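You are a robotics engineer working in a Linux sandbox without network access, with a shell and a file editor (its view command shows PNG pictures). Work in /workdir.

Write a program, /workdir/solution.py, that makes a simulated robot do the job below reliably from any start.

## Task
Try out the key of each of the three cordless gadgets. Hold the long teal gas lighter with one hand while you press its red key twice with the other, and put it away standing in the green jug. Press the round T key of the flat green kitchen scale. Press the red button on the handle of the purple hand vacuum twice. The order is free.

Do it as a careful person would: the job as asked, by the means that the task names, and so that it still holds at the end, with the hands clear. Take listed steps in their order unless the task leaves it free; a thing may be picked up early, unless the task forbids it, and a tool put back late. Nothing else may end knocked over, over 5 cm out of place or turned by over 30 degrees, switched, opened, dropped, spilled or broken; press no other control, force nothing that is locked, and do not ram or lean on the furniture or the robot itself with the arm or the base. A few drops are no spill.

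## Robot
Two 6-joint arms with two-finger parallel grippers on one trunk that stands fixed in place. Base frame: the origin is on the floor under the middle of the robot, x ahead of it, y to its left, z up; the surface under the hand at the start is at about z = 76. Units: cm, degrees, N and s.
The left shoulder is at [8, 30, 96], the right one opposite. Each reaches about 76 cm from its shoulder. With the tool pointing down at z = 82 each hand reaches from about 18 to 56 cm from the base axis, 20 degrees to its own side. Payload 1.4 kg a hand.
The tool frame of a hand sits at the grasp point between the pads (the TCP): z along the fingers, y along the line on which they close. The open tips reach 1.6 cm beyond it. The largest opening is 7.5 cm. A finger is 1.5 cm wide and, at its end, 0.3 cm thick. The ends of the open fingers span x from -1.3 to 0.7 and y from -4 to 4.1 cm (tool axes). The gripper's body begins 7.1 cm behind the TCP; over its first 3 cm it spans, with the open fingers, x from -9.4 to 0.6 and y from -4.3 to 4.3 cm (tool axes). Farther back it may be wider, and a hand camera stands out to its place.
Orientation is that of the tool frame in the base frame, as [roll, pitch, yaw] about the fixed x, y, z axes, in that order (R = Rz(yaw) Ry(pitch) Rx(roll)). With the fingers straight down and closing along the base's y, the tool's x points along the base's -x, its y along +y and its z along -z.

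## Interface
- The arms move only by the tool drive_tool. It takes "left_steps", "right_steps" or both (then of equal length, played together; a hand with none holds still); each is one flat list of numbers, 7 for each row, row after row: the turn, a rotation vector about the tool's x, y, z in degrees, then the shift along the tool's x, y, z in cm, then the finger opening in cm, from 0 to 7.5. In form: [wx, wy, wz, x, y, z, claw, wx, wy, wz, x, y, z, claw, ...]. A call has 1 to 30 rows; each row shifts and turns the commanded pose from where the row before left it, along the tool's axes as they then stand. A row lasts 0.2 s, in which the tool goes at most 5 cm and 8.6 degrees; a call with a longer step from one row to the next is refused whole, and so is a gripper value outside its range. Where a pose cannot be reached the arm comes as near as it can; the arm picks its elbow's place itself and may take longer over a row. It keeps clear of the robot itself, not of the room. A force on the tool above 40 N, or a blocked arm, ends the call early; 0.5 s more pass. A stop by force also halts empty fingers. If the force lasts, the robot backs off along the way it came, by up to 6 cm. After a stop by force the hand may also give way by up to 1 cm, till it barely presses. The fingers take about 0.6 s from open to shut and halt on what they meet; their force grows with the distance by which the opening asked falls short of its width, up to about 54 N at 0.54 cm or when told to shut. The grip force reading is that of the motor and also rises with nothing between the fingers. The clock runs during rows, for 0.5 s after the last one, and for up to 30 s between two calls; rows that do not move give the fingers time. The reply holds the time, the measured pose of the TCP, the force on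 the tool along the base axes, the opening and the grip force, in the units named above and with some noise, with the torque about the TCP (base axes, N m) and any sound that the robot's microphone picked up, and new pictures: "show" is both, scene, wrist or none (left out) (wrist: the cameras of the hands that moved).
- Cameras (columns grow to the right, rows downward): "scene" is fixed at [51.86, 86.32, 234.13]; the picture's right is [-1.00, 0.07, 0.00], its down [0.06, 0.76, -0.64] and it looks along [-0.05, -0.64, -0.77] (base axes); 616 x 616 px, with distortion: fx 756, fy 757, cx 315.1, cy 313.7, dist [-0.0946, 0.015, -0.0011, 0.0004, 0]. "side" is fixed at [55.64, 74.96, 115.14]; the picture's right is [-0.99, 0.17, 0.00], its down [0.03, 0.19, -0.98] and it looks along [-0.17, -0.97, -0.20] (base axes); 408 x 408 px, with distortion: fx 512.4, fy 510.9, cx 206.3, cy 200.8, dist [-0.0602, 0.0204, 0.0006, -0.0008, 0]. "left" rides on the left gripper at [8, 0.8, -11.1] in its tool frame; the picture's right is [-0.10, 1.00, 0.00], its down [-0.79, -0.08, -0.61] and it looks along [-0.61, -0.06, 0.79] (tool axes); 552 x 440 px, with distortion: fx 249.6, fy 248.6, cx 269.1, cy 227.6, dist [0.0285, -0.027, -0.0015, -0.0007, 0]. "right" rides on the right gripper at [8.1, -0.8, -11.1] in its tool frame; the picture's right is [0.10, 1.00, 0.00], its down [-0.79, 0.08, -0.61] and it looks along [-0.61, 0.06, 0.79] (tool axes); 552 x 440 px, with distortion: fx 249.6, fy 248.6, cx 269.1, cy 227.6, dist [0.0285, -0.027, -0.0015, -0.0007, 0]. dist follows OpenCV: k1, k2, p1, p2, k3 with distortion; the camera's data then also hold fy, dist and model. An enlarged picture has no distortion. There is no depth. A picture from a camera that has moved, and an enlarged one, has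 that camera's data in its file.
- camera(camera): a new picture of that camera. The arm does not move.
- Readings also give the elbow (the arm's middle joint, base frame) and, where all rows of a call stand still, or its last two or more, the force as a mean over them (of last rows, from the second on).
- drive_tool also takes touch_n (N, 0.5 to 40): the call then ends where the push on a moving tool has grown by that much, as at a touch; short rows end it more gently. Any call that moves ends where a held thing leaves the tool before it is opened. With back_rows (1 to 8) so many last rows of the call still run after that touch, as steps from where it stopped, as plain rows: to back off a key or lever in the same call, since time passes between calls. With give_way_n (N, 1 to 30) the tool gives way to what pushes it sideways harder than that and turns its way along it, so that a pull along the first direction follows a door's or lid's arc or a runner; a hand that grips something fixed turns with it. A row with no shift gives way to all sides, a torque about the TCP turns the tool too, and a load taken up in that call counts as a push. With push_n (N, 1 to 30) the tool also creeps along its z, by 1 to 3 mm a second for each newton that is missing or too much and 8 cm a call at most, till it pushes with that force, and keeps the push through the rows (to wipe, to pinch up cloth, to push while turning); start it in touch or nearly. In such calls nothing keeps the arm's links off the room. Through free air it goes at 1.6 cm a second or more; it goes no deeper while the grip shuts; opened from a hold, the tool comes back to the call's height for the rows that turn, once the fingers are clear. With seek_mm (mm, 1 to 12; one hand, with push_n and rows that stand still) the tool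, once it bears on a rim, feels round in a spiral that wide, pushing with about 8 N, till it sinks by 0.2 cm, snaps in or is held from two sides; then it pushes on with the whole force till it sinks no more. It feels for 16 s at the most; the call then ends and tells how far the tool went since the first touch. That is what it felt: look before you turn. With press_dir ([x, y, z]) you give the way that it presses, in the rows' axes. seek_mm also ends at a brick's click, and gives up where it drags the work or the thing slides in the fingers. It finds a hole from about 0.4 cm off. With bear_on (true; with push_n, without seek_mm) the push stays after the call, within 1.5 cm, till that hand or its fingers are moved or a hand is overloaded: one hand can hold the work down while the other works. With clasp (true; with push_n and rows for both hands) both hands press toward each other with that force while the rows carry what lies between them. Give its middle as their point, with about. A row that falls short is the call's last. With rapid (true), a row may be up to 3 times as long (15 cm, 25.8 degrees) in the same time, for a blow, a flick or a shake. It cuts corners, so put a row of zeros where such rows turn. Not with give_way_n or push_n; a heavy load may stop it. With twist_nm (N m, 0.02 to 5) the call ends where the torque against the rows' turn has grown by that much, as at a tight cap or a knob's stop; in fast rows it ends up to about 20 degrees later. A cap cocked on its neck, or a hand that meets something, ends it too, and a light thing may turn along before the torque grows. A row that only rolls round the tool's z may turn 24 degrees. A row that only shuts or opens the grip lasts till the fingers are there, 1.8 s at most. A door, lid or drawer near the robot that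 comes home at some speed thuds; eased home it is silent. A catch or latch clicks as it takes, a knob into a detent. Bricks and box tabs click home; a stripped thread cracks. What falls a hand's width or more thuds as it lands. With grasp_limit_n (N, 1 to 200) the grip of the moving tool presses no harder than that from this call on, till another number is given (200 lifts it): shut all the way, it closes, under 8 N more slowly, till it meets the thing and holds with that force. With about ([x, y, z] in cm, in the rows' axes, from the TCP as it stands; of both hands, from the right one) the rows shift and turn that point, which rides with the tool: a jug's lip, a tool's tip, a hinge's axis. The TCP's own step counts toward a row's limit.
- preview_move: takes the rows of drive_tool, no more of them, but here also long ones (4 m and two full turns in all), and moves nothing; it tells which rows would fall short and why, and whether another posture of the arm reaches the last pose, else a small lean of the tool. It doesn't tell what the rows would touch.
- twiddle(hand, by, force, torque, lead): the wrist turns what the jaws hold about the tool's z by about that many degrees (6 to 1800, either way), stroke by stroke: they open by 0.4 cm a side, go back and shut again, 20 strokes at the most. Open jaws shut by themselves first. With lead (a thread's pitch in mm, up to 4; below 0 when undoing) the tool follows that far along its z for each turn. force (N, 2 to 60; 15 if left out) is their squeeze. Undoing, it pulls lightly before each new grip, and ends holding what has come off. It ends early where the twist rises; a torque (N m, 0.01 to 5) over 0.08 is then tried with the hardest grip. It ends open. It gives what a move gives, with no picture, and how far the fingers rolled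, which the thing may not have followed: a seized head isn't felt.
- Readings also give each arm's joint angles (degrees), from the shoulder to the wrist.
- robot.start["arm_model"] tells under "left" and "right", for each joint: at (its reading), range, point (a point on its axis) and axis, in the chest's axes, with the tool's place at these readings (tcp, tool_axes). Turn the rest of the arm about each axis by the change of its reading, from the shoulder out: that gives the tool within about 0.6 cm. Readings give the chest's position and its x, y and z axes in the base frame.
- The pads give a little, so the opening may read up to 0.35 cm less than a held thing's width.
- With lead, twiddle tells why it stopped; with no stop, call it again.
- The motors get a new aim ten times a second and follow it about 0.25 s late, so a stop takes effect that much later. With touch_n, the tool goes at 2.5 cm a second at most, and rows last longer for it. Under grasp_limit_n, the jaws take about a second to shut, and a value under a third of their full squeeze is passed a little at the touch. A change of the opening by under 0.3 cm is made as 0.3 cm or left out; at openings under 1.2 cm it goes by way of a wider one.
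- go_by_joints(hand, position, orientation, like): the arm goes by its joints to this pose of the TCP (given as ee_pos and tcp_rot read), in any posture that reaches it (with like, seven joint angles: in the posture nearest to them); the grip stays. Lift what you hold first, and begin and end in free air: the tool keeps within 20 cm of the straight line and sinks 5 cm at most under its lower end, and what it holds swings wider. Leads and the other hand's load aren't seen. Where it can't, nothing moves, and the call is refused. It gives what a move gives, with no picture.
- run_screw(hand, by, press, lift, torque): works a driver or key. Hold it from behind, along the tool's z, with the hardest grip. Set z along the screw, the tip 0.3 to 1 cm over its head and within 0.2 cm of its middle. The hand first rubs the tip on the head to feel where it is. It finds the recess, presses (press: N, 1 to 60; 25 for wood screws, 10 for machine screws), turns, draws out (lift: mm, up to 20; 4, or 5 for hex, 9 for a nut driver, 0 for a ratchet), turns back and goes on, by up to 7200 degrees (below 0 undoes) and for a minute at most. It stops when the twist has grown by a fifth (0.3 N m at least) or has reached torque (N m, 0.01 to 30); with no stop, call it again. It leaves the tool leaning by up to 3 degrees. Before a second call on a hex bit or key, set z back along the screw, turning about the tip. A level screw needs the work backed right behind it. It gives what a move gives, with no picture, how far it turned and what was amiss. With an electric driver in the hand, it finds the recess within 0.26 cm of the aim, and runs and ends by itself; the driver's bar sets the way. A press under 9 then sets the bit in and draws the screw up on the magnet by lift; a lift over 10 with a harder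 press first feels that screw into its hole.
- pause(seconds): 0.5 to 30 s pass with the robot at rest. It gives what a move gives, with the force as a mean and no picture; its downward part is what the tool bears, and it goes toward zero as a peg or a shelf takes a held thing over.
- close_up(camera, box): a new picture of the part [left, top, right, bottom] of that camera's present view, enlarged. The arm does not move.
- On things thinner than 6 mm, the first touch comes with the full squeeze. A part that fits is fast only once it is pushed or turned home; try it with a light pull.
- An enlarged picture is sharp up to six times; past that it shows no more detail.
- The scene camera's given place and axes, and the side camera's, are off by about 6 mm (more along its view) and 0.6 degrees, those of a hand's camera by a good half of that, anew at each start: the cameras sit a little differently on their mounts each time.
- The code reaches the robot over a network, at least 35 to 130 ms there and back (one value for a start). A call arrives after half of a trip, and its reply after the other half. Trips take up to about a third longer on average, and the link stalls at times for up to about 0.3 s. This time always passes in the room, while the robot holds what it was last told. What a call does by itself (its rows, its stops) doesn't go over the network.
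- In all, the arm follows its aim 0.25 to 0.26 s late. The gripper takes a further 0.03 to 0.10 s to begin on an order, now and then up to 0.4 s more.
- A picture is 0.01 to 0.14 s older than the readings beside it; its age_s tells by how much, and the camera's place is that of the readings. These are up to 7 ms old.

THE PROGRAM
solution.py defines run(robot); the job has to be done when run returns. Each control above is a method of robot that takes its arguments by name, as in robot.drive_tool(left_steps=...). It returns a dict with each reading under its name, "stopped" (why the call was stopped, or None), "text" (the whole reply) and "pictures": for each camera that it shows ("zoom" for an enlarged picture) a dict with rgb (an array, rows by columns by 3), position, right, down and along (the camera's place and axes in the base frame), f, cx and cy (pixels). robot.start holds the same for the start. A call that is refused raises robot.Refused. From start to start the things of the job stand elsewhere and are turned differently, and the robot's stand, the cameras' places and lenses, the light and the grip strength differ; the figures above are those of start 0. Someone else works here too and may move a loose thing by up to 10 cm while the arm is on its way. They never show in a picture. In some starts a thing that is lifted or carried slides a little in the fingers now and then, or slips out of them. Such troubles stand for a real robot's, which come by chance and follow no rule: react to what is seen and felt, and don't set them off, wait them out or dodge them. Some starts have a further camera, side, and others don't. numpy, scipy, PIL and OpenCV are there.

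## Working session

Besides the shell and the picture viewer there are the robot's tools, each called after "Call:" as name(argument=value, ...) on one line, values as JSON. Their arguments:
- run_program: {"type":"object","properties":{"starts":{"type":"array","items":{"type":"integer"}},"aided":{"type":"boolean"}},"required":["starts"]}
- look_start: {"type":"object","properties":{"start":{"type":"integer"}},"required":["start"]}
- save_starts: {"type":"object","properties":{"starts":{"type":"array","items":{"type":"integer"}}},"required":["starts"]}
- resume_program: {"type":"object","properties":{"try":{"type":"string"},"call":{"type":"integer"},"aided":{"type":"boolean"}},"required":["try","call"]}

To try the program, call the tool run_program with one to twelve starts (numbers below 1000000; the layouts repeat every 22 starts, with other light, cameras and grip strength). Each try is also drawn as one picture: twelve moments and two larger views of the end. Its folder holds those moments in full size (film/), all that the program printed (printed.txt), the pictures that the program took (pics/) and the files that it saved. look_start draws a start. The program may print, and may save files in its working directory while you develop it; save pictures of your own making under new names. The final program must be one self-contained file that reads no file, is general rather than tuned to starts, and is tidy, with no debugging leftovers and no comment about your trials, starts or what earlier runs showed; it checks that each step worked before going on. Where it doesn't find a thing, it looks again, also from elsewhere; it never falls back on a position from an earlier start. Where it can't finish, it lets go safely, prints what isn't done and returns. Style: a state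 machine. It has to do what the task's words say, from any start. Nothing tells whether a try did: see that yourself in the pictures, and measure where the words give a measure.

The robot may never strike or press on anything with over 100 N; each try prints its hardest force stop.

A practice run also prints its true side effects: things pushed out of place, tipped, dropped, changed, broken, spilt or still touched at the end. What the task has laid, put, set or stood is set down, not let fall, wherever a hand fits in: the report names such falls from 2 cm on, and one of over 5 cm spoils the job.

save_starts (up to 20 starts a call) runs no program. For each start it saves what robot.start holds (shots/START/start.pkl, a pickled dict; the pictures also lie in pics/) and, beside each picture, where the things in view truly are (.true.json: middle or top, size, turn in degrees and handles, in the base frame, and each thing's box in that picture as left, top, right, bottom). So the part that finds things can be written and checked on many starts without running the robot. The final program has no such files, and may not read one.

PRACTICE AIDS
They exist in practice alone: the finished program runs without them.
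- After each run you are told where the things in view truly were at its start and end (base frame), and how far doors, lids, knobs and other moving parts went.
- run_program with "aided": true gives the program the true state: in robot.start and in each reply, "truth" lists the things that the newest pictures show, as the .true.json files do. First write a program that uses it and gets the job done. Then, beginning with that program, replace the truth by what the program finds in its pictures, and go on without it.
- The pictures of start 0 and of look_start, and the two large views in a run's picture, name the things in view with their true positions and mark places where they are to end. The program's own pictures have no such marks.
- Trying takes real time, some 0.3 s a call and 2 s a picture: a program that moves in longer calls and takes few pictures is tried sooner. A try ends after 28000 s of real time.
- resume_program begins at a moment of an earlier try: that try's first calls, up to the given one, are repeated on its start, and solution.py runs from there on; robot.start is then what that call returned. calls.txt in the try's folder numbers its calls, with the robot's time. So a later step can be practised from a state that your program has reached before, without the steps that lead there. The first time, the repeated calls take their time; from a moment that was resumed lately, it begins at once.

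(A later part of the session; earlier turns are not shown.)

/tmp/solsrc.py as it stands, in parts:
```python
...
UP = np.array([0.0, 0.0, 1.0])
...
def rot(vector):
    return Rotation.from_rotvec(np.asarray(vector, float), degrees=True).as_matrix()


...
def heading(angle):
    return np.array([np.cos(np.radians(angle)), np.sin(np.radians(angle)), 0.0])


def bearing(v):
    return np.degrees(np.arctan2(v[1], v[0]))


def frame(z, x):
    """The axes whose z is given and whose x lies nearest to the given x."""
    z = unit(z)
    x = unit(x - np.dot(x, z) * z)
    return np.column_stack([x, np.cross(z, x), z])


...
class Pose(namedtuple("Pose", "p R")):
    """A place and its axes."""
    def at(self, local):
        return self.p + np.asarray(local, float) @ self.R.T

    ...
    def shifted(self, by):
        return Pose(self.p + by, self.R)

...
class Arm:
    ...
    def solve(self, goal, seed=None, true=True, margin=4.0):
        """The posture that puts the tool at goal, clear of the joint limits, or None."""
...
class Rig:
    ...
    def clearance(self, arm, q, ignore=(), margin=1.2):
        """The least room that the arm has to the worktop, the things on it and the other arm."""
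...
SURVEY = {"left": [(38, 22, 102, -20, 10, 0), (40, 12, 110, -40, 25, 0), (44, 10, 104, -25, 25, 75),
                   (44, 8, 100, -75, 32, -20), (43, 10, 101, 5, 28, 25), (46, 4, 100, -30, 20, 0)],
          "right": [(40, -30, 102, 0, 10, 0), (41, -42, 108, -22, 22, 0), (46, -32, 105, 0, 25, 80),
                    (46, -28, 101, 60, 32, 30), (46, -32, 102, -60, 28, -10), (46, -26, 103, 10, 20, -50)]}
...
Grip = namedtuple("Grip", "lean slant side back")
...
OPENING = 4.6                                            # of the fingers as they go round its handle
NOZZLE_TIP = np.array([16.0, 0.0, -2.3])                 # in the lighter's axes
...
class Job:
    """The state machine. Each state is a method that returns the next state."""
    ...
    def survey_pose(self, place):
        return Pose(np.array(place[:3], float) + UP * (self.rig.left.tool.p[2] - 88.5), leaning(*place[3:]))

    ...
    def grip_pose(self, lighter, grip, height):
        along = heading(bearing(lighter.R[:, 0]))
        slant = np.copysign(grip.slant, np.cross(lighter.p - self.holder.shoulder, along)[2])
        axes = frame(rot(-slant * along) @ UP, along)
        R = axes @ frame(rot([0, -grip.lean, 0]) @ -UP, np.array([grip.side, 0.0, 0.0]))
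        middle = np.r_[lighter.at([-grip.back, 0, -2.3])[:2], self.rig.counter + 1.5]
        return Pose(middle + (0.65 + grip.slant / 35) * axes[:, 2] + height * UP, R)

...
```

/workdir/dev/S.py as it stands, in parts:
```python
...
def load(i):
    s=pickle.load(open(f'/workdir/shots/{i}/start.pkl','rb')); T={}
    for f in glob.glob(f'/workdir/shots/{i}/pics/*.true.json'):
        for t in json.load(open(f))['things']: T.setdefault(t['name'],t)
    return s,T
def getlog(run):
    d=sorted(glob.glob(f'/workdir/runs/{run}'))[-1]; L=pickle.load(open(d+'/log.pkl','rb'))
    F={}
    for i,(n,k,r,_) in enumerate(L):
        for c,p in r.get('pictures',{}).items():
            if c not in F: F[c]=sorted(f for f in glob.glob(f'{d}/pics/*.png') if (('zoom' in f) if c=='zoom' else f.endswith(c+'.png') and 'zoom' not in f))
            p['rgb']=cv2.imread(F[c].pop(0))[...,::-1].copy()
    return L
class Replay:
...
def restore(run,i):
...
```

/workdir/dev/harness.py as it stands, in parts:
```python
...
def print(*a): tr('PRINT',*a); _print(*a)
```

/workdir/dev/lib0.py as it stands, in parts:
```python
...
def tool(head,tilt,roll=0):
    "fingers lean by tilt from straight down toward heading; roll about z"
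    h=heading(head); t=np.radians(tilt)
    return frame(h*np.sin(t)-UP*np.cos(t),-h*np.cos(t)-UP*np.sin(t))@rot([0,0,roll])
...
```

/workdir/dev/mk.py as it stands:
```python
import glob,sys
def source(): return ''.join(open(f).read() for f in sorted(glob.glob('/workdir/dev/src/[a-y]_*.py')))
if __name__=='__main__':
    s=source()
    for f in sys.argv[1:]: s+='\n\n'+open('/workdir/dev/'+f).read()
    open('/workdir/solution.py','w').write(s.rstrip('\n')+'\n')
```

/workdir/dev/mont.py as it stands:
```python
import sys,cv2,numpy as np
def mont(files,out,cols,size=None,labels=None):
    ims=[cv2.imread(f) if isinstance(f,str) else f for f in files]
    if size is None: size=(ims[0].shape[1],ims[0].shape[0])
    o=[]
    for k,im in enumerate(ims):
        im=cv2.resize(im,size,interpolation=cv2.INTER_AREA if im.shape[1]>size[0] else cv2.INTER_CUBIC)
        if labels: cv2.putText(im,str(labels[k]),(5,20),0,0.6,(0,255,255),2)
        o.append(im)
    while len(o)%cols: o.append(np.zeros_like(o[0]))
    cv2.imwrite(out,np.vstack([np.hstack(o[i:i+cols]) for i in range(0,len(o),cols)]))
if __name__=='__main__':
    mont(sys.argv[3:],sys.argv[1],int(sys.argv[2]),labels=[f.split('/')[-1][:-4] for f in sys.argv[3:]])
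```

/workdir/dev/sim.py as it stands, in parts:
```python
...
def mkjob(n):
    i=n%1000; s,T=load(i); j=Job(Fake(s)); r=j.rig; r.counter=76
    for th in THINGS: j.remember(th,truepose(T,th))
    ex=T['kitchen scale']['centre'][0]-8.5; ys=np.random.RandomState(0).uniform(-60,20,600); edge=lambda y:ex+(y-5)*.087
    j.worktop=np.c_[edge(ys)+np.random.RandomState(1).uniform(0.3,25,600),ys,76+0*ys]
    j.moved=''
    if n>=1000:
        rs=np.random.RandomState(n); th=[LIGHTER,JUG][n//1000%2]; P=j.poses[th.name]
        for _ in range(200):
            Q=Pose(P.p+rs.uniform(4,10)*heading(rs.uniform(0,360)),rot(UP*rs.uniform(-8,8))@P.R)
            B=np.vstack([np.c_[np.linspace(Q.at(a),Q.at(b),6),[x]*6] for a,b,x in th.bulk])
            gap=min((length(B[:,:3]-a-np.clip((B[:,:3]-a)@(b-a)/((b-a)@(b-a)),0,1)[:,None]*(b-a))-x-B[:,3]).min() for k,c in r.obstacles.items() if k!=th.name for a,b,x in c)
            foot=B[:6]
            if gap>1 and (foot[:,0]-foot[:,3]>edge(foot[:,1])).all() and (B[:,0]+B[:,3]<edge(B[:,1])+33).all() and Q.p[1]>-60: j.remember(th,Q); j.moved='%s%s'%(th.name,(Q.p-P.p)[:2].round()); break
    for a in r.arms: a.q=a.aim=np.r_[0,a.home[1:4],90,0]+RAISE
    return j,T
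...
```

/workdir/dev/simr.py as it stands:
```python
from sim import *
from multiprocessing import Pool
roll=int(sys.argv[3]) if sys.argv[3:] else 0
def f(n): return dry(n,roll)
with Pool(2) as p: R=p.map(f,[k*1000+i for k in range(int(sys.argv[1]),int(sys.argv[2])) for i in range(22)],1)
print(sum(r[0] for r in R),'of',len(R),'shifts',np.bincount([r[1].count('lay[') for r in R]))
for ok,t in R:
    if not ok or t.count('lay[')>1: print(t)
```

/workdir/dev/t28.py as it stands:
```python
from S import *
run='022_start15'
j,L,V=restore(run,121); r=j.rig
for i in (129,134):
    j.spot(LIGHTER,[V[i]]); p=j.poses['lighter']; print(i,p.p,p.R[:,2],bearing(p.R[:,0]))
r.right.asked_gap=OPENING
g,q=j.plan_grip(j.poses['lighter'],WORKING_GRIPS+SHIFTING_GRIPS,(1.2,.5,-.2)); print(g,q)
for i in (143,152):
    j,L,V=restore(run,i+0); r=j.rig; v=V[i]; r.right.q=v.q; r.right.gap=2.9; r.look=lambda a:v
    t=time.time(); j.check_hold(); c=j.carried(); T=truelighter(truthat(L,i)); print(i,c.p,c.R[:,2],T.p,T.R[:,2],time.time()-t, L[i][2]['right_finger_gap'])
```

```bash
cd /workdir/dev; export OMP_NUM_THREADS=1 OPENBLAS_NUM_THREADS=1; sed -i "s/, L\[i\]\[2\]\['right_finger_gap'\])/, L[i-1][2]['right_finger_gap'])/" t28.py; python3 t28.py; python3 sim.py 0 3 15 | cut -c1-200; sed -i "s/hold' *,s.held.p/hold',s.held.p/" harness.py; python3 mk.py harness.py
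```

```text
129 [ 60.46 -20.99  77.47] [ 0.97 -0.23  0.  ] 76.70380676017999
134 [ 60.28 -21.04  77.37] [ 0.97 -0.23  0.  ] 76.46498856863478
Grip(lean=10, slant=20, side=1, back=5.0) [ -0.62  39.43  88.13  32.96  85.8  101.03]
143 [ 60.81 -21.29  81.56] [ 0.89 -0.3   0.35] [ 60.78 -21.23  81.16] [ 0.94 -0.32  0.14] 0.03282785415649414 3.01
152 [ 56.44 -12.62  83.57] [ 0.65 -0.1   0.76] [ 56.51 -12.54  83.04] [ 0.78 -0.11  0.61] 0.0324862003326416 2.99
0  (20, 10, 1, 2.5) show yaw80 nx-0.75 poke[-0.8  0.  -0.6] give 0.69 0.39 stow 0 8 1s
3  (30, 0, 1, 2.5) show yaw80 nx-0.75 poke[-0.7  0.2 -0.7] give 0.63 0.42 stow 0 8 1s
15  (20, 5, 1, 2.5) show yaw80 nx-0.75 poke[-0.8  0.  -0.6] give 0.69 0.39 stow 0 8 0s
```

Call:
run_program(starts=[15,37,40,41], aided=true)

```text
start 15: the program ran to its end; ended at 280 s after 166 calls; force stops 0; side effects: none; picture: runs/023_start15/film.png
truly, at the start (base frame, cm): gas lighter middle [49.9, -28.1, 77.5], turned 72.0 degrees; lighter trigger middle [48.6, -31.9, 79.4], slid to -0.0 (shut 0.0, open 0.4); jug middle [56.2, -50.8, 84.0], turned -95.0 degrees; kitchen scale tare button middle [47.5, -2.4, 77.4], slid to -0.0 (shut 0.0, open 0.2); hand vacuum power button middle [66.3, -29.9, 91.2], slid to -0.0 (shut 0.0, open 0.2); capsule lid middle [59.0, 38.3, 100.1], turned to -0.0 degrees (shut 0.0, open 100.0); coffee machine middle [65.7, 37.7, 87.6], turned -95.0 degrees; hand vacuum middle [67.0, -21.9, 83.6], turned -95.0 degrees; kitchen scale middle [54.0, 1.0, 76.6], turned -95.0 degrees; water tank middle [75.7, 36.7, 86.7], turned -95.0 degrees; cup middle [52.9, -47.1, 58.5], turned -95.0 degrees; coffee machine cord middle [76.4, 27.6, 77.4]; toaster cancel button middle [63.1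, 61.1, 79.8], slid to -0.0 (shut 0.0, open 0.2); coffee machine plug middle [81.0, 22.7, 86.0], turned -98.0 degrees; toaster browning dial middle [69.0, 60.1, 79.8], turned to 100.0 degrees (shut 0.0, open 250.0); fifth sideboard door middle [50.0, 19.7, 46.5], turned to 0.0 degrees (shut 0.0, open 95.0)
truly, at the end (base frame, cm): gas lighter middle [55.8, -53.0, 88.0], turned -23.0 degrees; lighter trigger middle [53.0, -51.7, 91.1], slid to -0.0 (shut 0.0, open 0.4); jug middle [56.2, -50.8, 84.0], turned -95.0 degrees; kitchen scale tare button middle [47.5, -2.4, 77.4], slid to -0.0 (shut 0.0, open 0.2); hand vacuum power button middle [66.3, -29.9, 91.2], slid to -0.0 (shut 0.0, open 0.2); capsule lid middle [59.0, 38.3, 100.1], turned to -0.0 degrees (shut 0.0, open 100.0); coffee key middle [68.1, 33.9, 96.5], slid to -0.0 (shut 0.0, open 0.4); coffee machine middle [65.7, 37.7, 87.6], turned -95.0 degrees; hand vacuum middle [67.0, -21.9, 83.6], turned -95.0 degrees; kitchen scale middle [54.0, 1.0, 76.6], turned -95.0 degrees; water tank middle [75.7, 36.7, 86.7], turned -95.0 degrees
truly, parts that move: lighter trigger slides from 0 (shut) to 4 (open) mm: -0 at the start, -0 to 4 on the way, -0 at the end; kitchen scale tare button slides from 0 (shut) to 2 (open) mm: -0 at the start, -0 to 2 on the way, -0 at the end; hand vacuum power button slides from 0 (shut) to 2 (open) mm: -0 at the start, -0 to 2 on the way, -0 at the end; capsule lid turns from 0 (shut) to 100 (open) degrees: -0 at the start, -0 to -0 on the way, -0 at the end; toaster cancel button slides from 0 (shut) to 2 (open) mm: -0 at the start, -0 to -0 on the way, -0 at the end; toaster browning dial turns from 0 (shut) to 250 (open) degrees: 100 at the start, 100 to 100 on the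 way, 100 at the end; fifth sideboard door turns from 0 (shut) to 95 (open) degrees: 0 at the start, 0 to 0 on the way, 0 at the end; coffee key slides from 0 (shut) to 4 (open) mm: -0 at the start, -0 to -0 on the way, -0 at the end

start 37: the program ran to its end; ended at 272 s after 162 calls; force stops 0; side effects: none; picture: runs/023_start37/film.png
truly, at the start (base frame, cm): gas lighter middle [49.9, -28.1, 77.5], turned 72.0 degrees; lighter trigger middle [48.6, -31.9, 79.4], slid to -0.0 (shut 0.0, open 0.4); jug middle [56.2, -50.8, 84.0], turned -95.0 degrees; kitchen scale tare button middle [47.5, -2.4, 77.4], slid to -0.0 (shut 0.0, open 0.2); hand vacuum power button middle [66.3, -29.9, 91.2], slid to -0.0 (shut 0.0, open 0.2); capsule lid middle [59.0, 38.3, 100.1], turned to -0.0 degrees (shut 0.0, open 100.0); coffee machine middle [65.7, 37.7, 87.6], turned -95.0 degrees; hand vacuum middle [67.0, -21.9, 83.6], turned -95.0 degrees; coffee key middle [68.1, 33.9, 96.5], slid to -0.0 (shut 0.0, open 0.4); kitchen scale middle [54.0, 1.0, 76.6], turned -95.0 degrees; water tank middle [75.7, 36.7, 86.7], turned -95.0 degrees; coffee machine cord middle [76.4, 27.6, 77.4]; toaster cancel button middle [63.1, 61.1, 79.8], slid to -0.0 (shut 0.0, open 0.2); coffee machine plug middle [81.0, 22.7, 86.0], turned -98.0 degrees; sixth sideboard door middle [46.5, -17.4, 46.5], turned to 0.0 degrees (shut 0.0, open 95.0); fifth sideboard door middle [50.0, 19.7, 46.5], turned to 0.0 degrees (shut 0.0, open 95.0)
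truly, at the end (base frame, cm): gas lighter middle [55.7, -53.2, 88.0], turned -24.0 degrees; lighter trigger middle [53.0, -51.6, 91.2], slid to -0.0 (shut 0.0, open 0.4); jug middle [56.2, -50.8, 84.0], turned -95.0 degrees; kitchen scale tare button middle [47.5, -2.4, 77.4], slid to -0.0 (shut 0.0, open 0.2); hand vacuum power button middle [66.3, -29.9, 91.2], slid to -0.0 (shut 0.0, open 0.2); capsule lid middle [59.0, 38.3, 100.1], turned to -0.0 degrees (shut 0.0, open 100.0); coffee key middle [68.1, 33.9, 96.5], slid to -0.0 (shut 0.0, open 0.4); coffee machine middle [65.7, 37.7, 87.6], turned -95.0 degrees; hand vacuum middle [67.0, -21.9, 83.6], turned -95.0 degrees; kitchen scale middle [54.0, 1.0, 76.6], turned -95.0 degrees; water tank middle [75.7, 36.7, 86.7], turned -95.0 degrees
truly, parts that move: lighter trigger slides from 0 (shut) to 4 (open) mm: -0 at the start, -0 to 3.8 on the way, -0 at the end; kitchen scale tare button slides from 0 (shut) to 2 (open) mm: -0 at the start, -0 to 2 on the way, -0 at the end; hand vacuum power button slides from 0 (shut) to 2 (open) mm: -0 at the start, -0 to 2 on the way, -0 at the end; capsule lid turns from 0 (shut) to 100 (open) degrees: -0 at the start, -0 to -0 on the way, -0 at the end; coffee key slides from 0 (shut) to 4 (open) mm: -0 at the start, -0 to -0 on the way, -0 at the end; toaster cancel button slides from 0 (shut) to 2 (open) mm: -0 at the start, -0 to -0 on the way, -0 at the end; sixth sideboard door turns from 0 (shut) to 95 (open) degrees: 0 at the start, 0 to 0 on the way, 0 at the end; fifth sideboard door turns from 0 (shut) to 95 (open) degrees: 0 at the start, 0 to 0 on the way, 0 at the end

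start 40: the program ran to its end; ended at 278 s after 164 calls; force stops 0; side effects: none; picture: runs/023_start40/film.png
truly, at the start (base frame, cm): gas lighter middle [50.0, -28.1, 77.5], turned 124.0 degrees; lighter trigger middle [52.3, -31.4, 79.4], slid to -0.0 (shut 0.0, open 0.4); jug middle [49.7, -51.5, 84.0], turned -109.0 degrees; kitchen scale tare button middle [47.5, 2.6, 77.4], slid to -0.0 (shut 0.0, open 0.2); hand vacuum power button middle [66.3, -24.9, 91.2], slid to -0.0 (shut 0.0, open 0.2); coffee machine middle [65.7, 37.7, 87.6], turned -95.0 degrees; hand vacuum middle [67.0, -16.9, 83.6], turned -95.0 degrees; kitchen scale middle [54.0, 6.0, 76.6], turned -95.0 degrees; water tank middle [75.7, 36.7, 86.7], turned -95.0 degrees; coffee machine cord middle [76.4, 27.6, 77.4]; toaster cancel button middle [63.1, 61.1, 79.8], slid to -0.0 (shut 0.0, open 0.2); coffee machine plug middle [81.0, 22.7, 86.0], turned -98.0 degrees; toaster browning dial middle [69.0, 60.1, 79.8], turned to 100.0 degrees (shut 0.0, open 250.0); sixth sideboard door middle [46.5, -17.4, 46.5], turned to 0.0 degrees (shut 0.0, open 95.0); fifth sideboard door middle [50.0, 19.7, 46.5], turned to 0.0 degrees (shut 0.0, open 95.0)
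truly, at the end (base frame, cm): gas lighter middle [51.5, -37.6, 77.5], turned 125.0 degrees; lighter trigger middle [53.8, -40.9, 79.4], slid to -0.0 (shut 0.0, open 0.4); jug middle [49.7, -51.5, 84.0], turned -109.0 degrees; kitchen scale tare button middle [47.5, 2.6, 77.4], slid to -0.0 (shut 0.0, open 0.2); hand vacuum power button middle [66.3, -24.9, 91.2], slid to -0.0 (shut 0.0, open 0.2); capsule lid middle [59.0, 38.3, 100.1], turned to -0.0 degrees (shut 0.0, open 100.0); coffee key middle [68.1, 33.9, 96.5], slid to -0.0 (shut 0.0, open 0.4); coffee machine middle [65.7, 37.7, 87.6], turned -95.0 degrees; hand vacuum middle [67.0, -16.9, 83.6], turned -95.0 degrees; kitchen scale middle [54.0, 6.0, 76.6], turned -95.0 degrees; water tank middle [75.7, 36.7, 86.7], turned -95.0 degrees
truly, parts that move: lighter trigger slides from 0 (shut) to 4 (open) mm: -0 at the start, -0 to -0 on the way, -0 at the end; kitchen scale tare button slides from 0 (shut) to 2 (open) mm: -0 at the start, -0 to 2 on the way, -0 at the end; hand vacuum power button slides from 0 (shut) to 2 (open) mm: -0 at the start, -0 to 2 on the way, -0 at the end; toaster cancel button slides from 0 (shut) to 2 (open) mm: -0 at the start, -0 to -0 on the way, -0 at the end; toaster browning dial turns from 0 (shut) to 250 (open) degrees: 100 at the start, 100 to 100 on the way, 100 at the end; sixth sideboard door turns from 0 (shut) to 95 (open) degrees: 0 at the start, 0 to 0 on the way, 0 at the end; fifth sideboard door turns from 0 (shut) to 95 (open) degrees: 0 at the start, 0 to 0 on the way, 0 at the end; capsule lid turns from 0 (shut) to 100 (open) degrees: -0 at the start, -0 to -0 on the way, -0 at the end
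pick_up: the lighter is not where it was
pick_up: no way to take the lighter
pick_up: no way to take the lighter
pick_up: no way to take the lighter
pick_up: no way to take the lighter
pick_up: no way to take the lighter
pick_up: no way to take the lighter
pick_up: no way to take the lighter
pick_up: no way to take the lighter
pick_up: no way to take the lighter
Not done: the lighter's key still needs 2 press(es).
Not done: the lighter is not standing in the jug.

start 41: the program ran to its end; ended at 6 s after 6 calls; force stops 0; side effects: none; picture: runs/023_start41/film.png
truly, at the start (base frame, cm): gas lighter middle [47.9, -14.6, 77.5], turned 83.0 degrees; lighter trigger middle [47.4, -18.6, 79.4], slid to -0.0 (shut 0.0, open 0.4); jug middle [57.0, -53.4, 84.0], turned 105.0 degrees; kitchen scale tare button middle [42.5, 2.6, 77.4], slid to -0.0 (shut 0.0, open 0.2); hand vacuum power button middle [61.3, -24.9, 91.2], slid to -0.0 (shut 0.0, open 0.2); hand vacuum middle [62.0, -16.9, 83.6], turned -95.0 degrees; capsule lid middle [54.0, 38.3, 100.1], turned to -0.0 degrees (shut 0.0, open 100.0); coffee machine middle [60.7, 37.7, 87.6], turned -95.0 degrees; kitchen scale middle [49.0, 6.0, 76.6], turned -95.0 degrees; water tank middle [70.7, 36.7, 86.7], turned -95.0 degrees; toaster cancel button middle [58.1, 61.1, 79.8], slid to -0.0 (shut 0.0, open 0.2); coffee machine cord middle [71.4, 27.6, 77.4]; sixth sideboard door middle [41.5, -17.4, 46.5], turned to 0.0 degrees (shut 0.0, open 95.0)
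truly, at the end (base frame, cm): gas lighter middle [47.9, -14.6, 77.5], turned 83.0 degrees; lighter trigger middle [47.4, -18.6, 79.4], slid to -0.0 (shut 0.0, open 0.4); jug middle [57.0, -53.4, 84.0], turned 105.0 degrees; kitchen scale tare button middle [42.5, 2.6, 77.4], slid to -0.0 (shut 0.0, open 0.2); hand vacuum power button middle [61.3, -24.9, 91.2], slid to -0.0 (shut 0.0, open 0.2); capsule lid middle [54.0, 38.3, 100.1], turned to -0.0 degrees (shut 0.0, open 100.0); coffee key middle [63.1, 33.9, 96.5], slid to -0.0 (shut 0.0, open 0.4); coffee machine middle [60.7, 37.7, 87.6], turned -95.0 degrees; hand vacuum middle [62.0, -16.9, 83.6], turned -95.0 degrees; kitchen scale middle [49.0, 6.0, 76.6], turned -95.0 degrees; water tank middle [70.7, 36.7, 86.7], turned -95.0 degrees; coffee machine plug middle [76.0, 22.7, 86.0], turned -98.0 degrees; coffee machine cord middle [71.4, 27.6, 77.4]
truly, parts that move: lighter trigger slides from 0 (shut) to 4 (open) mm: -0 at the start, -0 to -0 on the way, -0 at the end; kitchen scale tare button slides from 0 (shut) to 2 (open) mm: -0 at the start, -0 to -0 on the way, -0 at the end; hand vacuum power button slides from 0 (shut) to 2 (open) mm: -0 at the start, -0 to -0 on the way, -0 at the end; capsule lid turns from 0 (shut) to 100 (open) degrees: -0 at the start, -0 to -0 on the way, -0 at the end; toaster cancel button slides from 0 (shut) to 2 (open) mm: -0 at the start, -0 to -0 on the way, -0 at the end; sixth sideboard door turns from 0 (shut) to 95 (open) degrees: 0 at the start, 0 to 0 on the way, 0 at the end; coffee key slides from 0 (shut) to 4 (open) mm: -0 at the start, -0 to -0 on the way, -0 at the end
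617, in drive
    ways = {arm: np.vstack([arm.aim, aims[arm]]) for arm in aims}
                 ~~~~~~~~~^^^^^^^^^^^^^^^^^^^^^^
    return _nx.concatenate(arrs, 0, dtype=dtype, casting=casting)
           ~~~~~~~~~~~~~~~^^^^^^^^^^^^^^^^^^^^^^^^^^^^^^^^^^^^^^^
ValueError: all the input array dimensions except for the concatenation axis must match exactly, but along dimension 1, the array at index 0 has size 6 and the array at index 1 has size 1
```

```bash
cd /workdir/dev; export OMP_NUM_THREADS=1 OPENBLAS_NUM_THREADS=1; cat /workdir/runs/023_start41/trace.txt | tail -30; cat /workdir/runs/023_start41/calls.txt | cut -c1-200; sed -n '/pick_up/,$p' /workdir/runs/023_start40/trace.txt | head -24 | cut -c1-200
cat > t29.py <<'E'
from S import *
L=getlog('023_start41'); s=L[0][2]
print(s['chest position'],s['chest axes'],s['left_ee_pos'],s['left_joint angles'],s['right_joint angles'],s['arm_model']['left']['tcp'])
j=Job(Replay(L))
for a in j.rig.arms:
    print(a.low,a.high)
    for p in SURVEY[a.hand]:
        q=a.solve(j.survey_pose(p),true=False); print(a.hand,p,q, a.solve(j.survey_pose(p),true=False,margin=0))
print()
for i in range(40):
    s,T=load(i); 
    class F: start=s
    j=Job(F); 
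    qs=[[a.solve(j.survey_pose(p),true=False) for p in SURVEY[a.hand]] for a in j.rig.arms]
    print(i,s['chest position'],np.round(j.rig.left.tool.p,1),[min(np.minimum(q-a.low,a.high-q).min() if q is not None else -1 for q in x).__round__(1) for a,x in zip(j.rig.arms,qs)])
E
python3 t29.py
```

```text
[6] Traceback (most recent call last):
  File "solution.py", line 1389, in run
    try: _run(Spy(robot))
         ~~~~^^^^^^^^^^^^
  File "solution.py", line 1362, in run
    Job(robot).run()
    ~~~~~~~~~~~~~~^^
  File "solution.py", line 824, in run
    state = state()
  File "solution.py", line 1412, in g
    r=f(s,*a,**k)
  File "solution.py", line 844, in survey
    rig.drive({arm: arm.solve(self.survey_pose(place), true=False) for arm, place in zip(rig.arms, places)})
    ~~~~~~~~~^^^^^^^^^^^^^^^^^^^^^^^^^^^^^^^^^^^^^^^^^^^^^^^^^^^^^^^^^^^^^^^^^^^^^^^^^^^^^^^^^^^^^^^^^^^^^^^
  File "solution.py", line 617, in drive
    ways = {arm: np.vstack([arm.aim, aims[arm]]) for arm in aims}
                 ~~~~~~~~~^^^^^^^^^^^^^^^^^^^^^^
    return _nx.concatenate(arrs, 0, dtype=dtype, casting=casting)
           ~~~~~~~~~~~~~~~^^^^^^^^^^^^^^^^^^^^^^^^^^^^^^^^^^^^^^^
ValueError: all the input array dimensions except for the concatenation axis must match exactly, but along dimension 1, the array at index 0 has size 6 and the array at index 1 has size 1

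[6] PRINT 617, in drive
    ways = {arm: np.vstack([arm.aim, aims[arm]]) for arm in aims}
                 ~~~~~~~~~^^^^^^^^^^^^^^^^^^^^^^
    return _nx.concatenate(arrs, 0, dtype=dtype, casting=casting)
           ~~~~~~~~~~~~~~~^^^^^^^^^^^^^^^^^^^^^^^^^^^^^^^^^^^^^^^
ValueError: all the input array dimensions except for the concatenation axis must match exactly, but along dimension 1, the array at index 0 has size 6 and the array at index 1 has size 1

1 1.8 s drive_tool
2 3.6 s drive_tool
3 4.6 s pause
4 4.7 s camera
5 5.8 s pause
6 5.8 s camera
[66] == pick_up t=108
[71]     fit jug 1 [[17, 17]]
[71]   at jug [ 48.54 -53.43  92.07] yaw 68 up [ 0. -0.  1.] | err [-0.39  0.29  0.07] true 71.0
[74]     fit lighter 1 [[24, 24], [24, 24]]
[74]   at lighter [ 52.16 -31.38  79.98] yaw 123 up [ 0.01 -0.    1.  ] | err [-0.14  0.02  0.18] true (124.0, 0)
[75]   grip Grip(lean=-20, slant=0, side=1, back=2.5)
[79]     fit lighter 1 [[16, 16], [0, 0]]
[79]   at lighter [ 53.5  -40.75  79.97] yaw 121 up [ 0.01 -0.    1.  ] | err [-0.3   0.15  0.17] true (125.0, 0)
[79] PRINT pick_up: the lighter is not where it was
[79] == recover t=133
[80] == pick_up t=134
[86]     fit jug 1 [[17, 17]]
[86]   at jug [ 48.65 -53.29  92.1 ] yaw 68 up [ 0. -0.  1.] | err [-0.29  0.43  0.1 ] true 71.0
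[89]     fit lighter 1 [[21, 24], [24, 24]]
[89]   at lighter [ 53.55 -40.8   79.93] yaw 125 up [ 0.01 -0.01  1.  ] | err [-0.25  0.1   0.13] true (125.0, 0)
[90]   grip None
[90] PRINT pick_up: no way to take the lighter
[90] == recover t=149
[91] == pick_up t=152
[95]     fit jug 1 [[17, 17]]
[95]   at jug [ 48.56 -53.4   92.09] yaw 68 up [ 0. -0.  1.] | err [-0.38  0.33  0.09] true 71.0
[98]     fit lighter 1 [[21, 24], [24, 24]]
[98]   at lighter [ 53.56 -40.82  79.95] yaw 125 up [ 0.01 -0.01  1.  ] | err [-0.24  0.08  0.15] true (125.0, 0)
[99]   grip None
[0.01, -0.0, 95.99] [[1.0, 0.0, 0.0], [0.0, 1.0, 0.0], [0.0, 0.0, 1.0]] [30.26, 30.16, 89.1] [-0.1, 7.5, 0.0, 117.4, 55.9, 90.4, -0.3] [-0.3, 26.8, 0.0, 93.3, 59.7, 90.4, -0.2] [30.27, 30.17, -6.89]
[-148.  -88.   31.  -88.    2. -118.] [173. 118. 175.  88. 178. 118.]
left (38, 22, 102, -20, 10, 0) [14.28 14.28 77.   78.77 89.01 -5.63] [14.28 14.28 77.   78.77 89.01 -5.63]
left (40, 12, 110, -40, 25, 0) None [ 26.87  20.26  51.12  84.19  84.5  -11.94]
left (44, 10, 104, -25, 25, 75) [ 34.72  17.1   73.71  64.5   94.1  -66.17] [ 34.72  17.1   73.71  64.5   94.1  -66.17]
left (44, 8, 100, -75, 32, -20) [ 23.41  26.92  67.12  64.74  65.47 -26.92] [ 23.41  26.92  67.12  64.74  65.47 -26.92]
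left (43, 10, 101, 5, 28, 25) [ 34.05  22.41  70.85  64.3  107.21  10.62] [ 34.05  22.41  70.85  64.3  107.21  10.62]
left (46, 4, 100, -30, 20, 0) [33.13 44.   37.14 78.88 91.07  2.94] [33.13 44.   37.14 78.88 91.07  2.94]
[-148.  -88.   31.  -88.    2. -118.] [173. 118. 175.  88. 178. 118.]
right (40, -30, 102, 0, 10, 0) [-0.01 16.7  73.87 79.42 90.01  0.01] [-0.01 16.7  73.87 79.42 90.01  0.01]
right (41, -42, 108, -22, 22, 0) [-18.75  16.47  60.87  80.69  91.23   3.03] [-18.75  16.47  60.87  80.69  91.23   3.03]
right (46, -32, 105, 0, 25, 80) [-10.66  10.02  80.59  64.76  85.52  70.33] [-10.66  10.02  80.59  64.76  85.52  70.33]
right (46, -28, 101, 60, 32, 30) [ -5.75  23.88  69.    72.72  61.11 -32.01] [ -5.75  23.88  69.    72.72  61.11 -32.01]
right (46, -32, 102, -60, 28, -10) [  2.7   23.49  65.79  77.01 114.66  49.71] [  2.7   23.49  65.79  77.01 114.66  49.71]
right (46, -26, 103, 10, 20, -50) [ 10.56  17.68  72.31  70.01  90.2  -49.46] [ 10.56  17.68  72.31  70.01  90.2  -49.46]

0 [0.01, 0.02, 96.01] [39.7 29.7 88.5] [np.float64(6.0), np.float64(9.2)]
1 [0.0, -0.01, 96.01] [30.4 30.2 88.8] [np.float64(4.9), np.float64(8.3)]
2 [0.0, -0.01, 96.0] [30.7 30.2 88.5] [np.float64(5.8), np.float64(9.0)]
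3 [-0.0, -0.0, 96.0] [39.7 30.2 88.6] [np.float64(5.5), np.float64(8.8)]
4 [0.02, -0.01, 95.99] [30.6 30.  88.5] [np.float64(5.8), np.float64(9.0)]
5 [-0.0, 0.01, 96.0] [39.7 30.2 88.6] [np.float64(5.6), np.float64(8.9)]
6 [-0.01, -0.01, 96.02] [39.8 29.8 88.6] [np.float64(5.7), np.float64(9.0)]
7 [0.01, -0.02, 96.02] [39.7 29.7 88.6] [np.float64(5.8), np.float64(9.0)]
8 [-0.0, -0.0, 96.0] [39.8 29.9 88.6] [np.float64(5.5), np.float64(8.8)]
9 [0.01, 0.01, 95.99] [39.7 30.  88.6] [np.float64(5.7), np.float64(8.9)]
10 [0.01, -0.0, 96.0] [39.8 29.9 88.5] [np.float64(5.8), np.float64(9.0)]
11 [-0.0, 0.01, 95.99] [39.7 30.  88.6] [np.float64(5.7), np.float64(8.9)]
12 [-0.02, 0.01, 96.01] [39.8 30.  88.6] [np.float64(5.6), np.float64(8.9)]
13 [0.01, 0.0, 96.0] [39.8 30.1 88.6] [np.float64(5.6), np.float64(8.9)]
14 [0.01, 0.01, 96.0] [39.8 30.  88.6] [np.float64(5.5), np.float64(8.8)]
15 [-0.01, -0.0, 96.01] [39.9 30.1 88.5] [np.float64(6.0), np.float64(9.2)]
16 [-0.0, 0.0, 95.98] [30.6 30.  88.5] [np.float64(5.8), np.float64(9.1)]
17 [0.0, -0.01, 96.01] [30.7 30.  88.5] [np.float64(6.0), np.float64(9.2)]
18 [-0.0, 0.01, 95.98] [40.  30.3 88.5] [np.float64(5.8), np.float64(9.0)]
19 [0.01, 0.01, 96.0] [30.3 30.  89. ] [np.float64(4.0), np.float64(7.5)]
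20 [0.01, -0.02, 95.99] [39.8 29.9 88.5] [np.float64(5.7), np.float64(9.0)]
21 [-0.0, -0.01, 96.0] [39.8 30.  88.6] [np.float64(5.6), np.float64(8.9)]
22 [-0.0, -0.01, 95.98] [39.7 30.2 88.5] [np.float64(5.9), np.float64(9.2)]
23 [-0.0, 0.0, 96.01] [30.2 29.9 88.7] [np.float64(5.1), np.float64(8.5)]
24 [-0.01, 0.0, 95.99] [30.7 29.8 88.4] [np.float64(6.0), np.float64(9.2)]
25 [-0.01, -0.02, 96.01] [39.7 30.2 88.6] [np.float64(5.5), np.float64(8.8)]
26 [-0.01, 0.0, 96.0] [30.6 30.2 88.6] [np.float64(5.7), np.float64(9.0)]
27 [0.01, -0.02, 96.01] [39.8 30.  88.6] [np.float64(5.5), np.float64(8.8)]
28 [0.01, 0.01, 95.99] [39.9 30.  88.5] [np.float64(6.0), np.float64(9.2)]
29 [-0.01, 0.01, 96.0] [39.7 30.  88.5] [np.float64(5.8), np.float64(9.1)]
30 [-0.02, 0.01, 96.0] [39.8 30.  88.6] [np.float64(5.6), np.float64(8.9)]
31 [-0.01, -0.0, 96.01] [39.8 30.3 88.6] [np.float64(5.5), np.float64(8.8)]
32 [0.01, -0.01, 96.0] [39.8 30.2 88.5] [np.float64(5.8), np.float64(9.1)]
33 [0.0, 0.0, 96.02] [39.7 30.1 88.6] [np.float64(5.7), np.float64(8.9)]
34 [-0.0, 0.0, 96.01] [39.8 30.  88.6] [np.float64(5.6), np.float64(8.8)]
35 [0.02, 0.0, 95.99] [39.8 30.  88.6] [np.float64(5.6), np.float64(8.9)]
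36 [-0.0, 0.01, 96.0] [39.7 29.8 88.6] [np.float64(5.7), np.float64(8.9)]
37 [0.0, 0.02, 96.0] [40.  29.9 88.6] [np.float64(5.7), np.float64(8.9)]
38 [0.0, -0.0, 96.0] [30.6 30.3 88.5] [np.float64(5.8), np.float64(9.0)]
39 [0.01, 0.0, 96.01] [30.6 30.  88.4] [np.float64(6.1), np.float64(9.3)]
```

View /workdir/runs/023_start40/film.png

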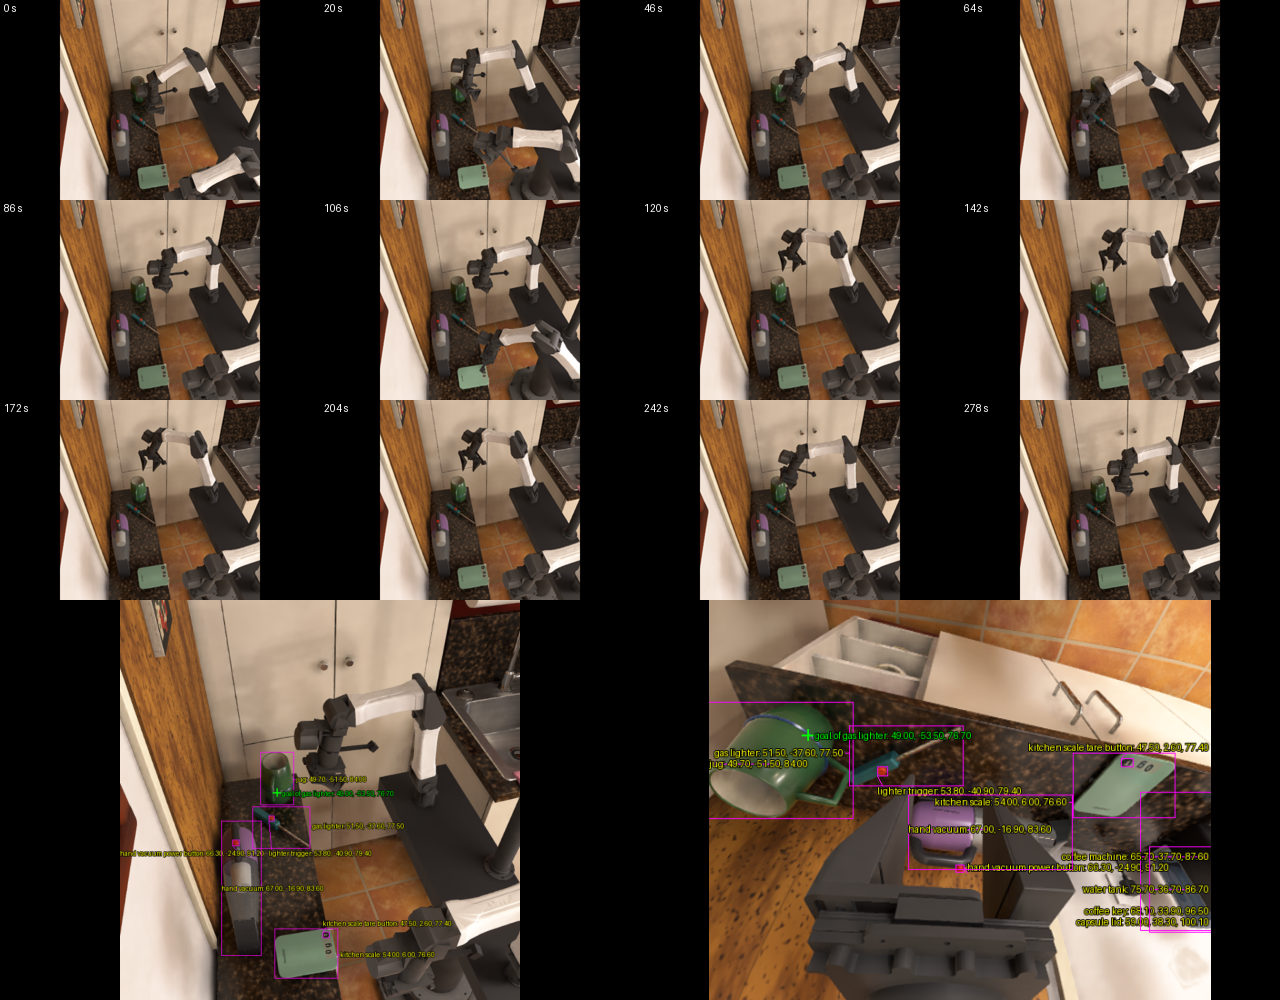

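```bash
cd /workdir/dev; export OMP_NUM_THREADS=1 OPENBLAS_NUM_THREADS=1; cat > t30.py <<'E'
from S import *
s,T=load(0)
class F: start=s
j=Job(F)
for a in j.rig.arms: print(a.hand,[tuple(int(x) for x in a.solve(j.survey_pose(p),true=False).round()) for p in SURVEY[a.hand]], a.parked.round(), a.home)
E
python3 t30.py; sed -i 's/if gap>1 and/if gap>0.3 and/; s/rs.uniform(4,10)/rs.uniform(5,10)/' sim.py; time python3 simr.py 1 13 | cut -c1-220
```

```text
left [(14, 14, 79, 77, 89, -6), (27, 19, 54, 82, 85, -12), (35, 17, 76, 63, 94, -66), (23, 27, 69, 63, 65, -27), (34, 22, 73, 63, 107, 11), (33, 43, 41, 76, 91, 3)] [ 0.  7. 88. 75. 90.  0.] [ 0.32 26.77 93.3  59.97 89.61 -0.25]
right [(0, 16, 76, 78, 90, 0), (-19, 16, 64, 79, 91, 3), (-11, 10, 82, 63, 86, 70), (-6, 24, 71, 71, 61, -32), (3, 23, 68, 75, 115, 50), (11, 17, 74, 68, 90, -49)] [ 0.  7. 89. 75. 90.  0.] [-0.12 26.81 93.51 59.56 89.59 -0.2 ]
263 of 264 shifts [133 131]
2013 lighter[ 8. -2.] None AssertionError('no grip') 1s
real	3m36.465s
user	7m2.174s
sys	0m5.847s
```

```bash
cd /workdir/dev; export OMP_NUM_THREADS=1 OPENBLAS_NUM_THREADS=1; cat > t31.py <<'E'
from sim import *
def test(j):
    r=j.rig; H=j.holder; H.asked_gap=OPENING; L=j.poses['lighter']
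    for back in (2.5,5.0,-1.5,-5,-8):
      for side in (1,-1):
        o=[]
        for slant in (-20,-10,0,10,20,30,40):
          for lean in (-50,-40,-30,-20,-10,0,10,20,30,40):
            g=Grip(lean,slant,side,back); 
            P=j.grip_pose(L,g,0)
            if slant<0:
                along = heading(bearing(L.R[:, 0])); s=-np.copysign(slant, np.cross(L.p - H.shoulder, along)[2])
                axes = frame(rot(-s * along) @ UP, along); R = axes @ frame(rot([0, -lean, 0]) @ -UP, np.array([side, 0.0, 0.0]))
                P=Pose(np.r_[L.at([-back, 0, -2.3])[:2], r.counter + 1.5] + (0.65 - slant / 35) * axes[:, 2], R)
            q=H.solve(P)
            if q is None: continue
            q2=H.solve(P.shifted(6*UP),q)
            if q2 is None: continue
            c=min(r.clearance(H,q,['lighter'],m:=0.5),r.clearance(H,q2,(),m))
            if c>=0: o.append((lean,slant))
        print(back,side,o)
j,L,V=restore('023_start40',91); test(j)
print()
j,T=mkjob(2013); test(j)
E
python3 t31.py
```

```text
2.5 1 []
2.5 -1 []
5.0 1 []
5.0 -1 []
-1.5 1 [(-50, -20), (-40, -20), (-30, -20), (-50, -10), (-50, 10), (-50, 20), (-50, 40)]
-1.5 -1 []
-5 1 [(-50, -20), (-40, -20), (-30, -20), (-20, -20), (-50, -10), (-40, -10), (-30, -10), (-50, 0), (-40, 0), (-30, 0), (-50, 10), (-40, 10), (-30, 10), (-50, 20), (-40, 20), (-30, 20), (-50, 30), (-40, 30), (-30, 30), (-50, 40)]
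-5 -1 []
-8 1 [(-50, -20), (-40, -20), (-30, -20), (-20, -20), (-50, -10), (-40, -10), (-30, -10), (-20, -10), (-10, -10), (0, -10), (-50, 0), (-40, 0), (-30, 0), (-20, 0), (-10, 0), (-50, 10), (-40, 10), (-30, 10), (-20, 10), (-10, 10), (-50, 20), (-40, 20), (-30, 20), (-20, 20), (-10, 20), (-50, 30), (-40, 30), (-30, 30), (-50, 40)]
-8 -1 []

2.5 1 []
2.5 -1 []
5.0 1 []
5.0 -1 []
-1.5 1 []
-1.5 -1 []
-5 1 []
-5 -1 []
-8 1 []
-8 -1 []
```

```bash
cd /workdir/dev; export OMP_NUM_THREADS=1 OPENBLAS_NUM_THREADS=1; cat > t32.py <<'E'
from sim import *
j,T=mkjob(2013); r=j.rig; H=j.holder; L=j.poses['lighter']
print({k:(v.p,round(bearing(v.R[:,0]))) for k,v in j.poses.items()}); print(L.at(NOZZLE_TIP),L.at([-8,0,-2.3]))
for gap in (4.6,3.0):
  H.asked_gap=gap
  for back in (2.5,5.0,-1.5,-5,-8,-12):
    o=[]
    for side,slant,lean in itertools.product((1,-1),(0,10,20,30,40),(-50,-40,-30,-20,-10,0,10,20,30,40,50)):
        P=j.grip_pose(L,Grip(lean,slant,side,back),0); q=H.solve(P)
        if q is not None: o.append((round(float(r.clearance(H,q,['lighter'],0)),1),side,slant,lean))
    print(gap,back,sorted(o)[::-1][:4])
E
python3 t32.py
```

```text
{'vacuum': (array([ 66.3, -26.6,  91.4]), 85), 'scale': (array([47.5,  0.9, 77.5]), -5), 'lighter': (array([ 59.06, -27.37,  79.8 ]), 80), 'jug': (array([ 54.18, -49.88,  92.  ]), 158)}
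[ 61.77 -11.6   77.5 ] [ 57.71 -35.25  77.5 ]
4.6 2.5 [(-0.2, 1, 40, 20), (-0.2, 1, 40, -20), (-0.2, 1, 40, -30), (-0.2, -1, 40, 30)]
4.6 5.0 [(-0.1, 1, 40, -40), (-0.2, 1, 40, 20), (-0.2, 1, 40, -20), (-0.2, 1, 40, -30)]
4.6 -1.5 [(-0.1, -1, 40, 50), (-0.2, 1, 40, -20), (-0.2, -1, 40, 40), (-0.2, -1, 40, 30)]
4.6 -5 [(-0.4, -1, 40, 50), (-0.4, -1, 40, 40), (-0.5, 1, 40, -10), (-0.5, 1, 40, -20)]
4.6 -8 [(-0.7, -1, 40, 50), (-0.7, -1, 40, 40), (-0.7, -1, 40, 30), (-0.8, 1, 40, 0)]
4.6 -12 [(-1.0, -1, 40, 50), (-1.0, -1, 40, 40), (-1.0, -1, 40, 30), (-1.0, -1, 40, 20)]
3.0 2.5 [(0.3, 1, 40, 20), (0.3, 1, 40, 10), (0.3, 1, 40, -10), (0.3, 1, 40, -20)]
3.0 5.0 [(0.5, 1, 30, -40), (0.4, 1, 40, -40), (0.4, 1, 30, 20), (0.4, 1, 30, -20)]
3.0 -1.5 [(0.5, -1, 40, 50), (0.4, -1, 40, 40), (0.3, 1, 40, 20), (0.3, 1, 40, 10)]
3.0 -5 [(0.2, 1, 40, -10), (0.2, 1, 40, -20), (0.2, -1, 40, 50), (0.2, -1, 40, 40)]
3.0 -8 [(-0.0, -1, 40, 50), (-0.0, -1, 40, 40), (-0.1, 1, 40, 0), (-0.1, 1, 40, -10)]
3.0 -12 [(-0.3, -1, 40, 50), (-0.3, -1, 40, 40), (-0.3, -1, 40, 30), (-0.4, -1, 40, 20)]
```

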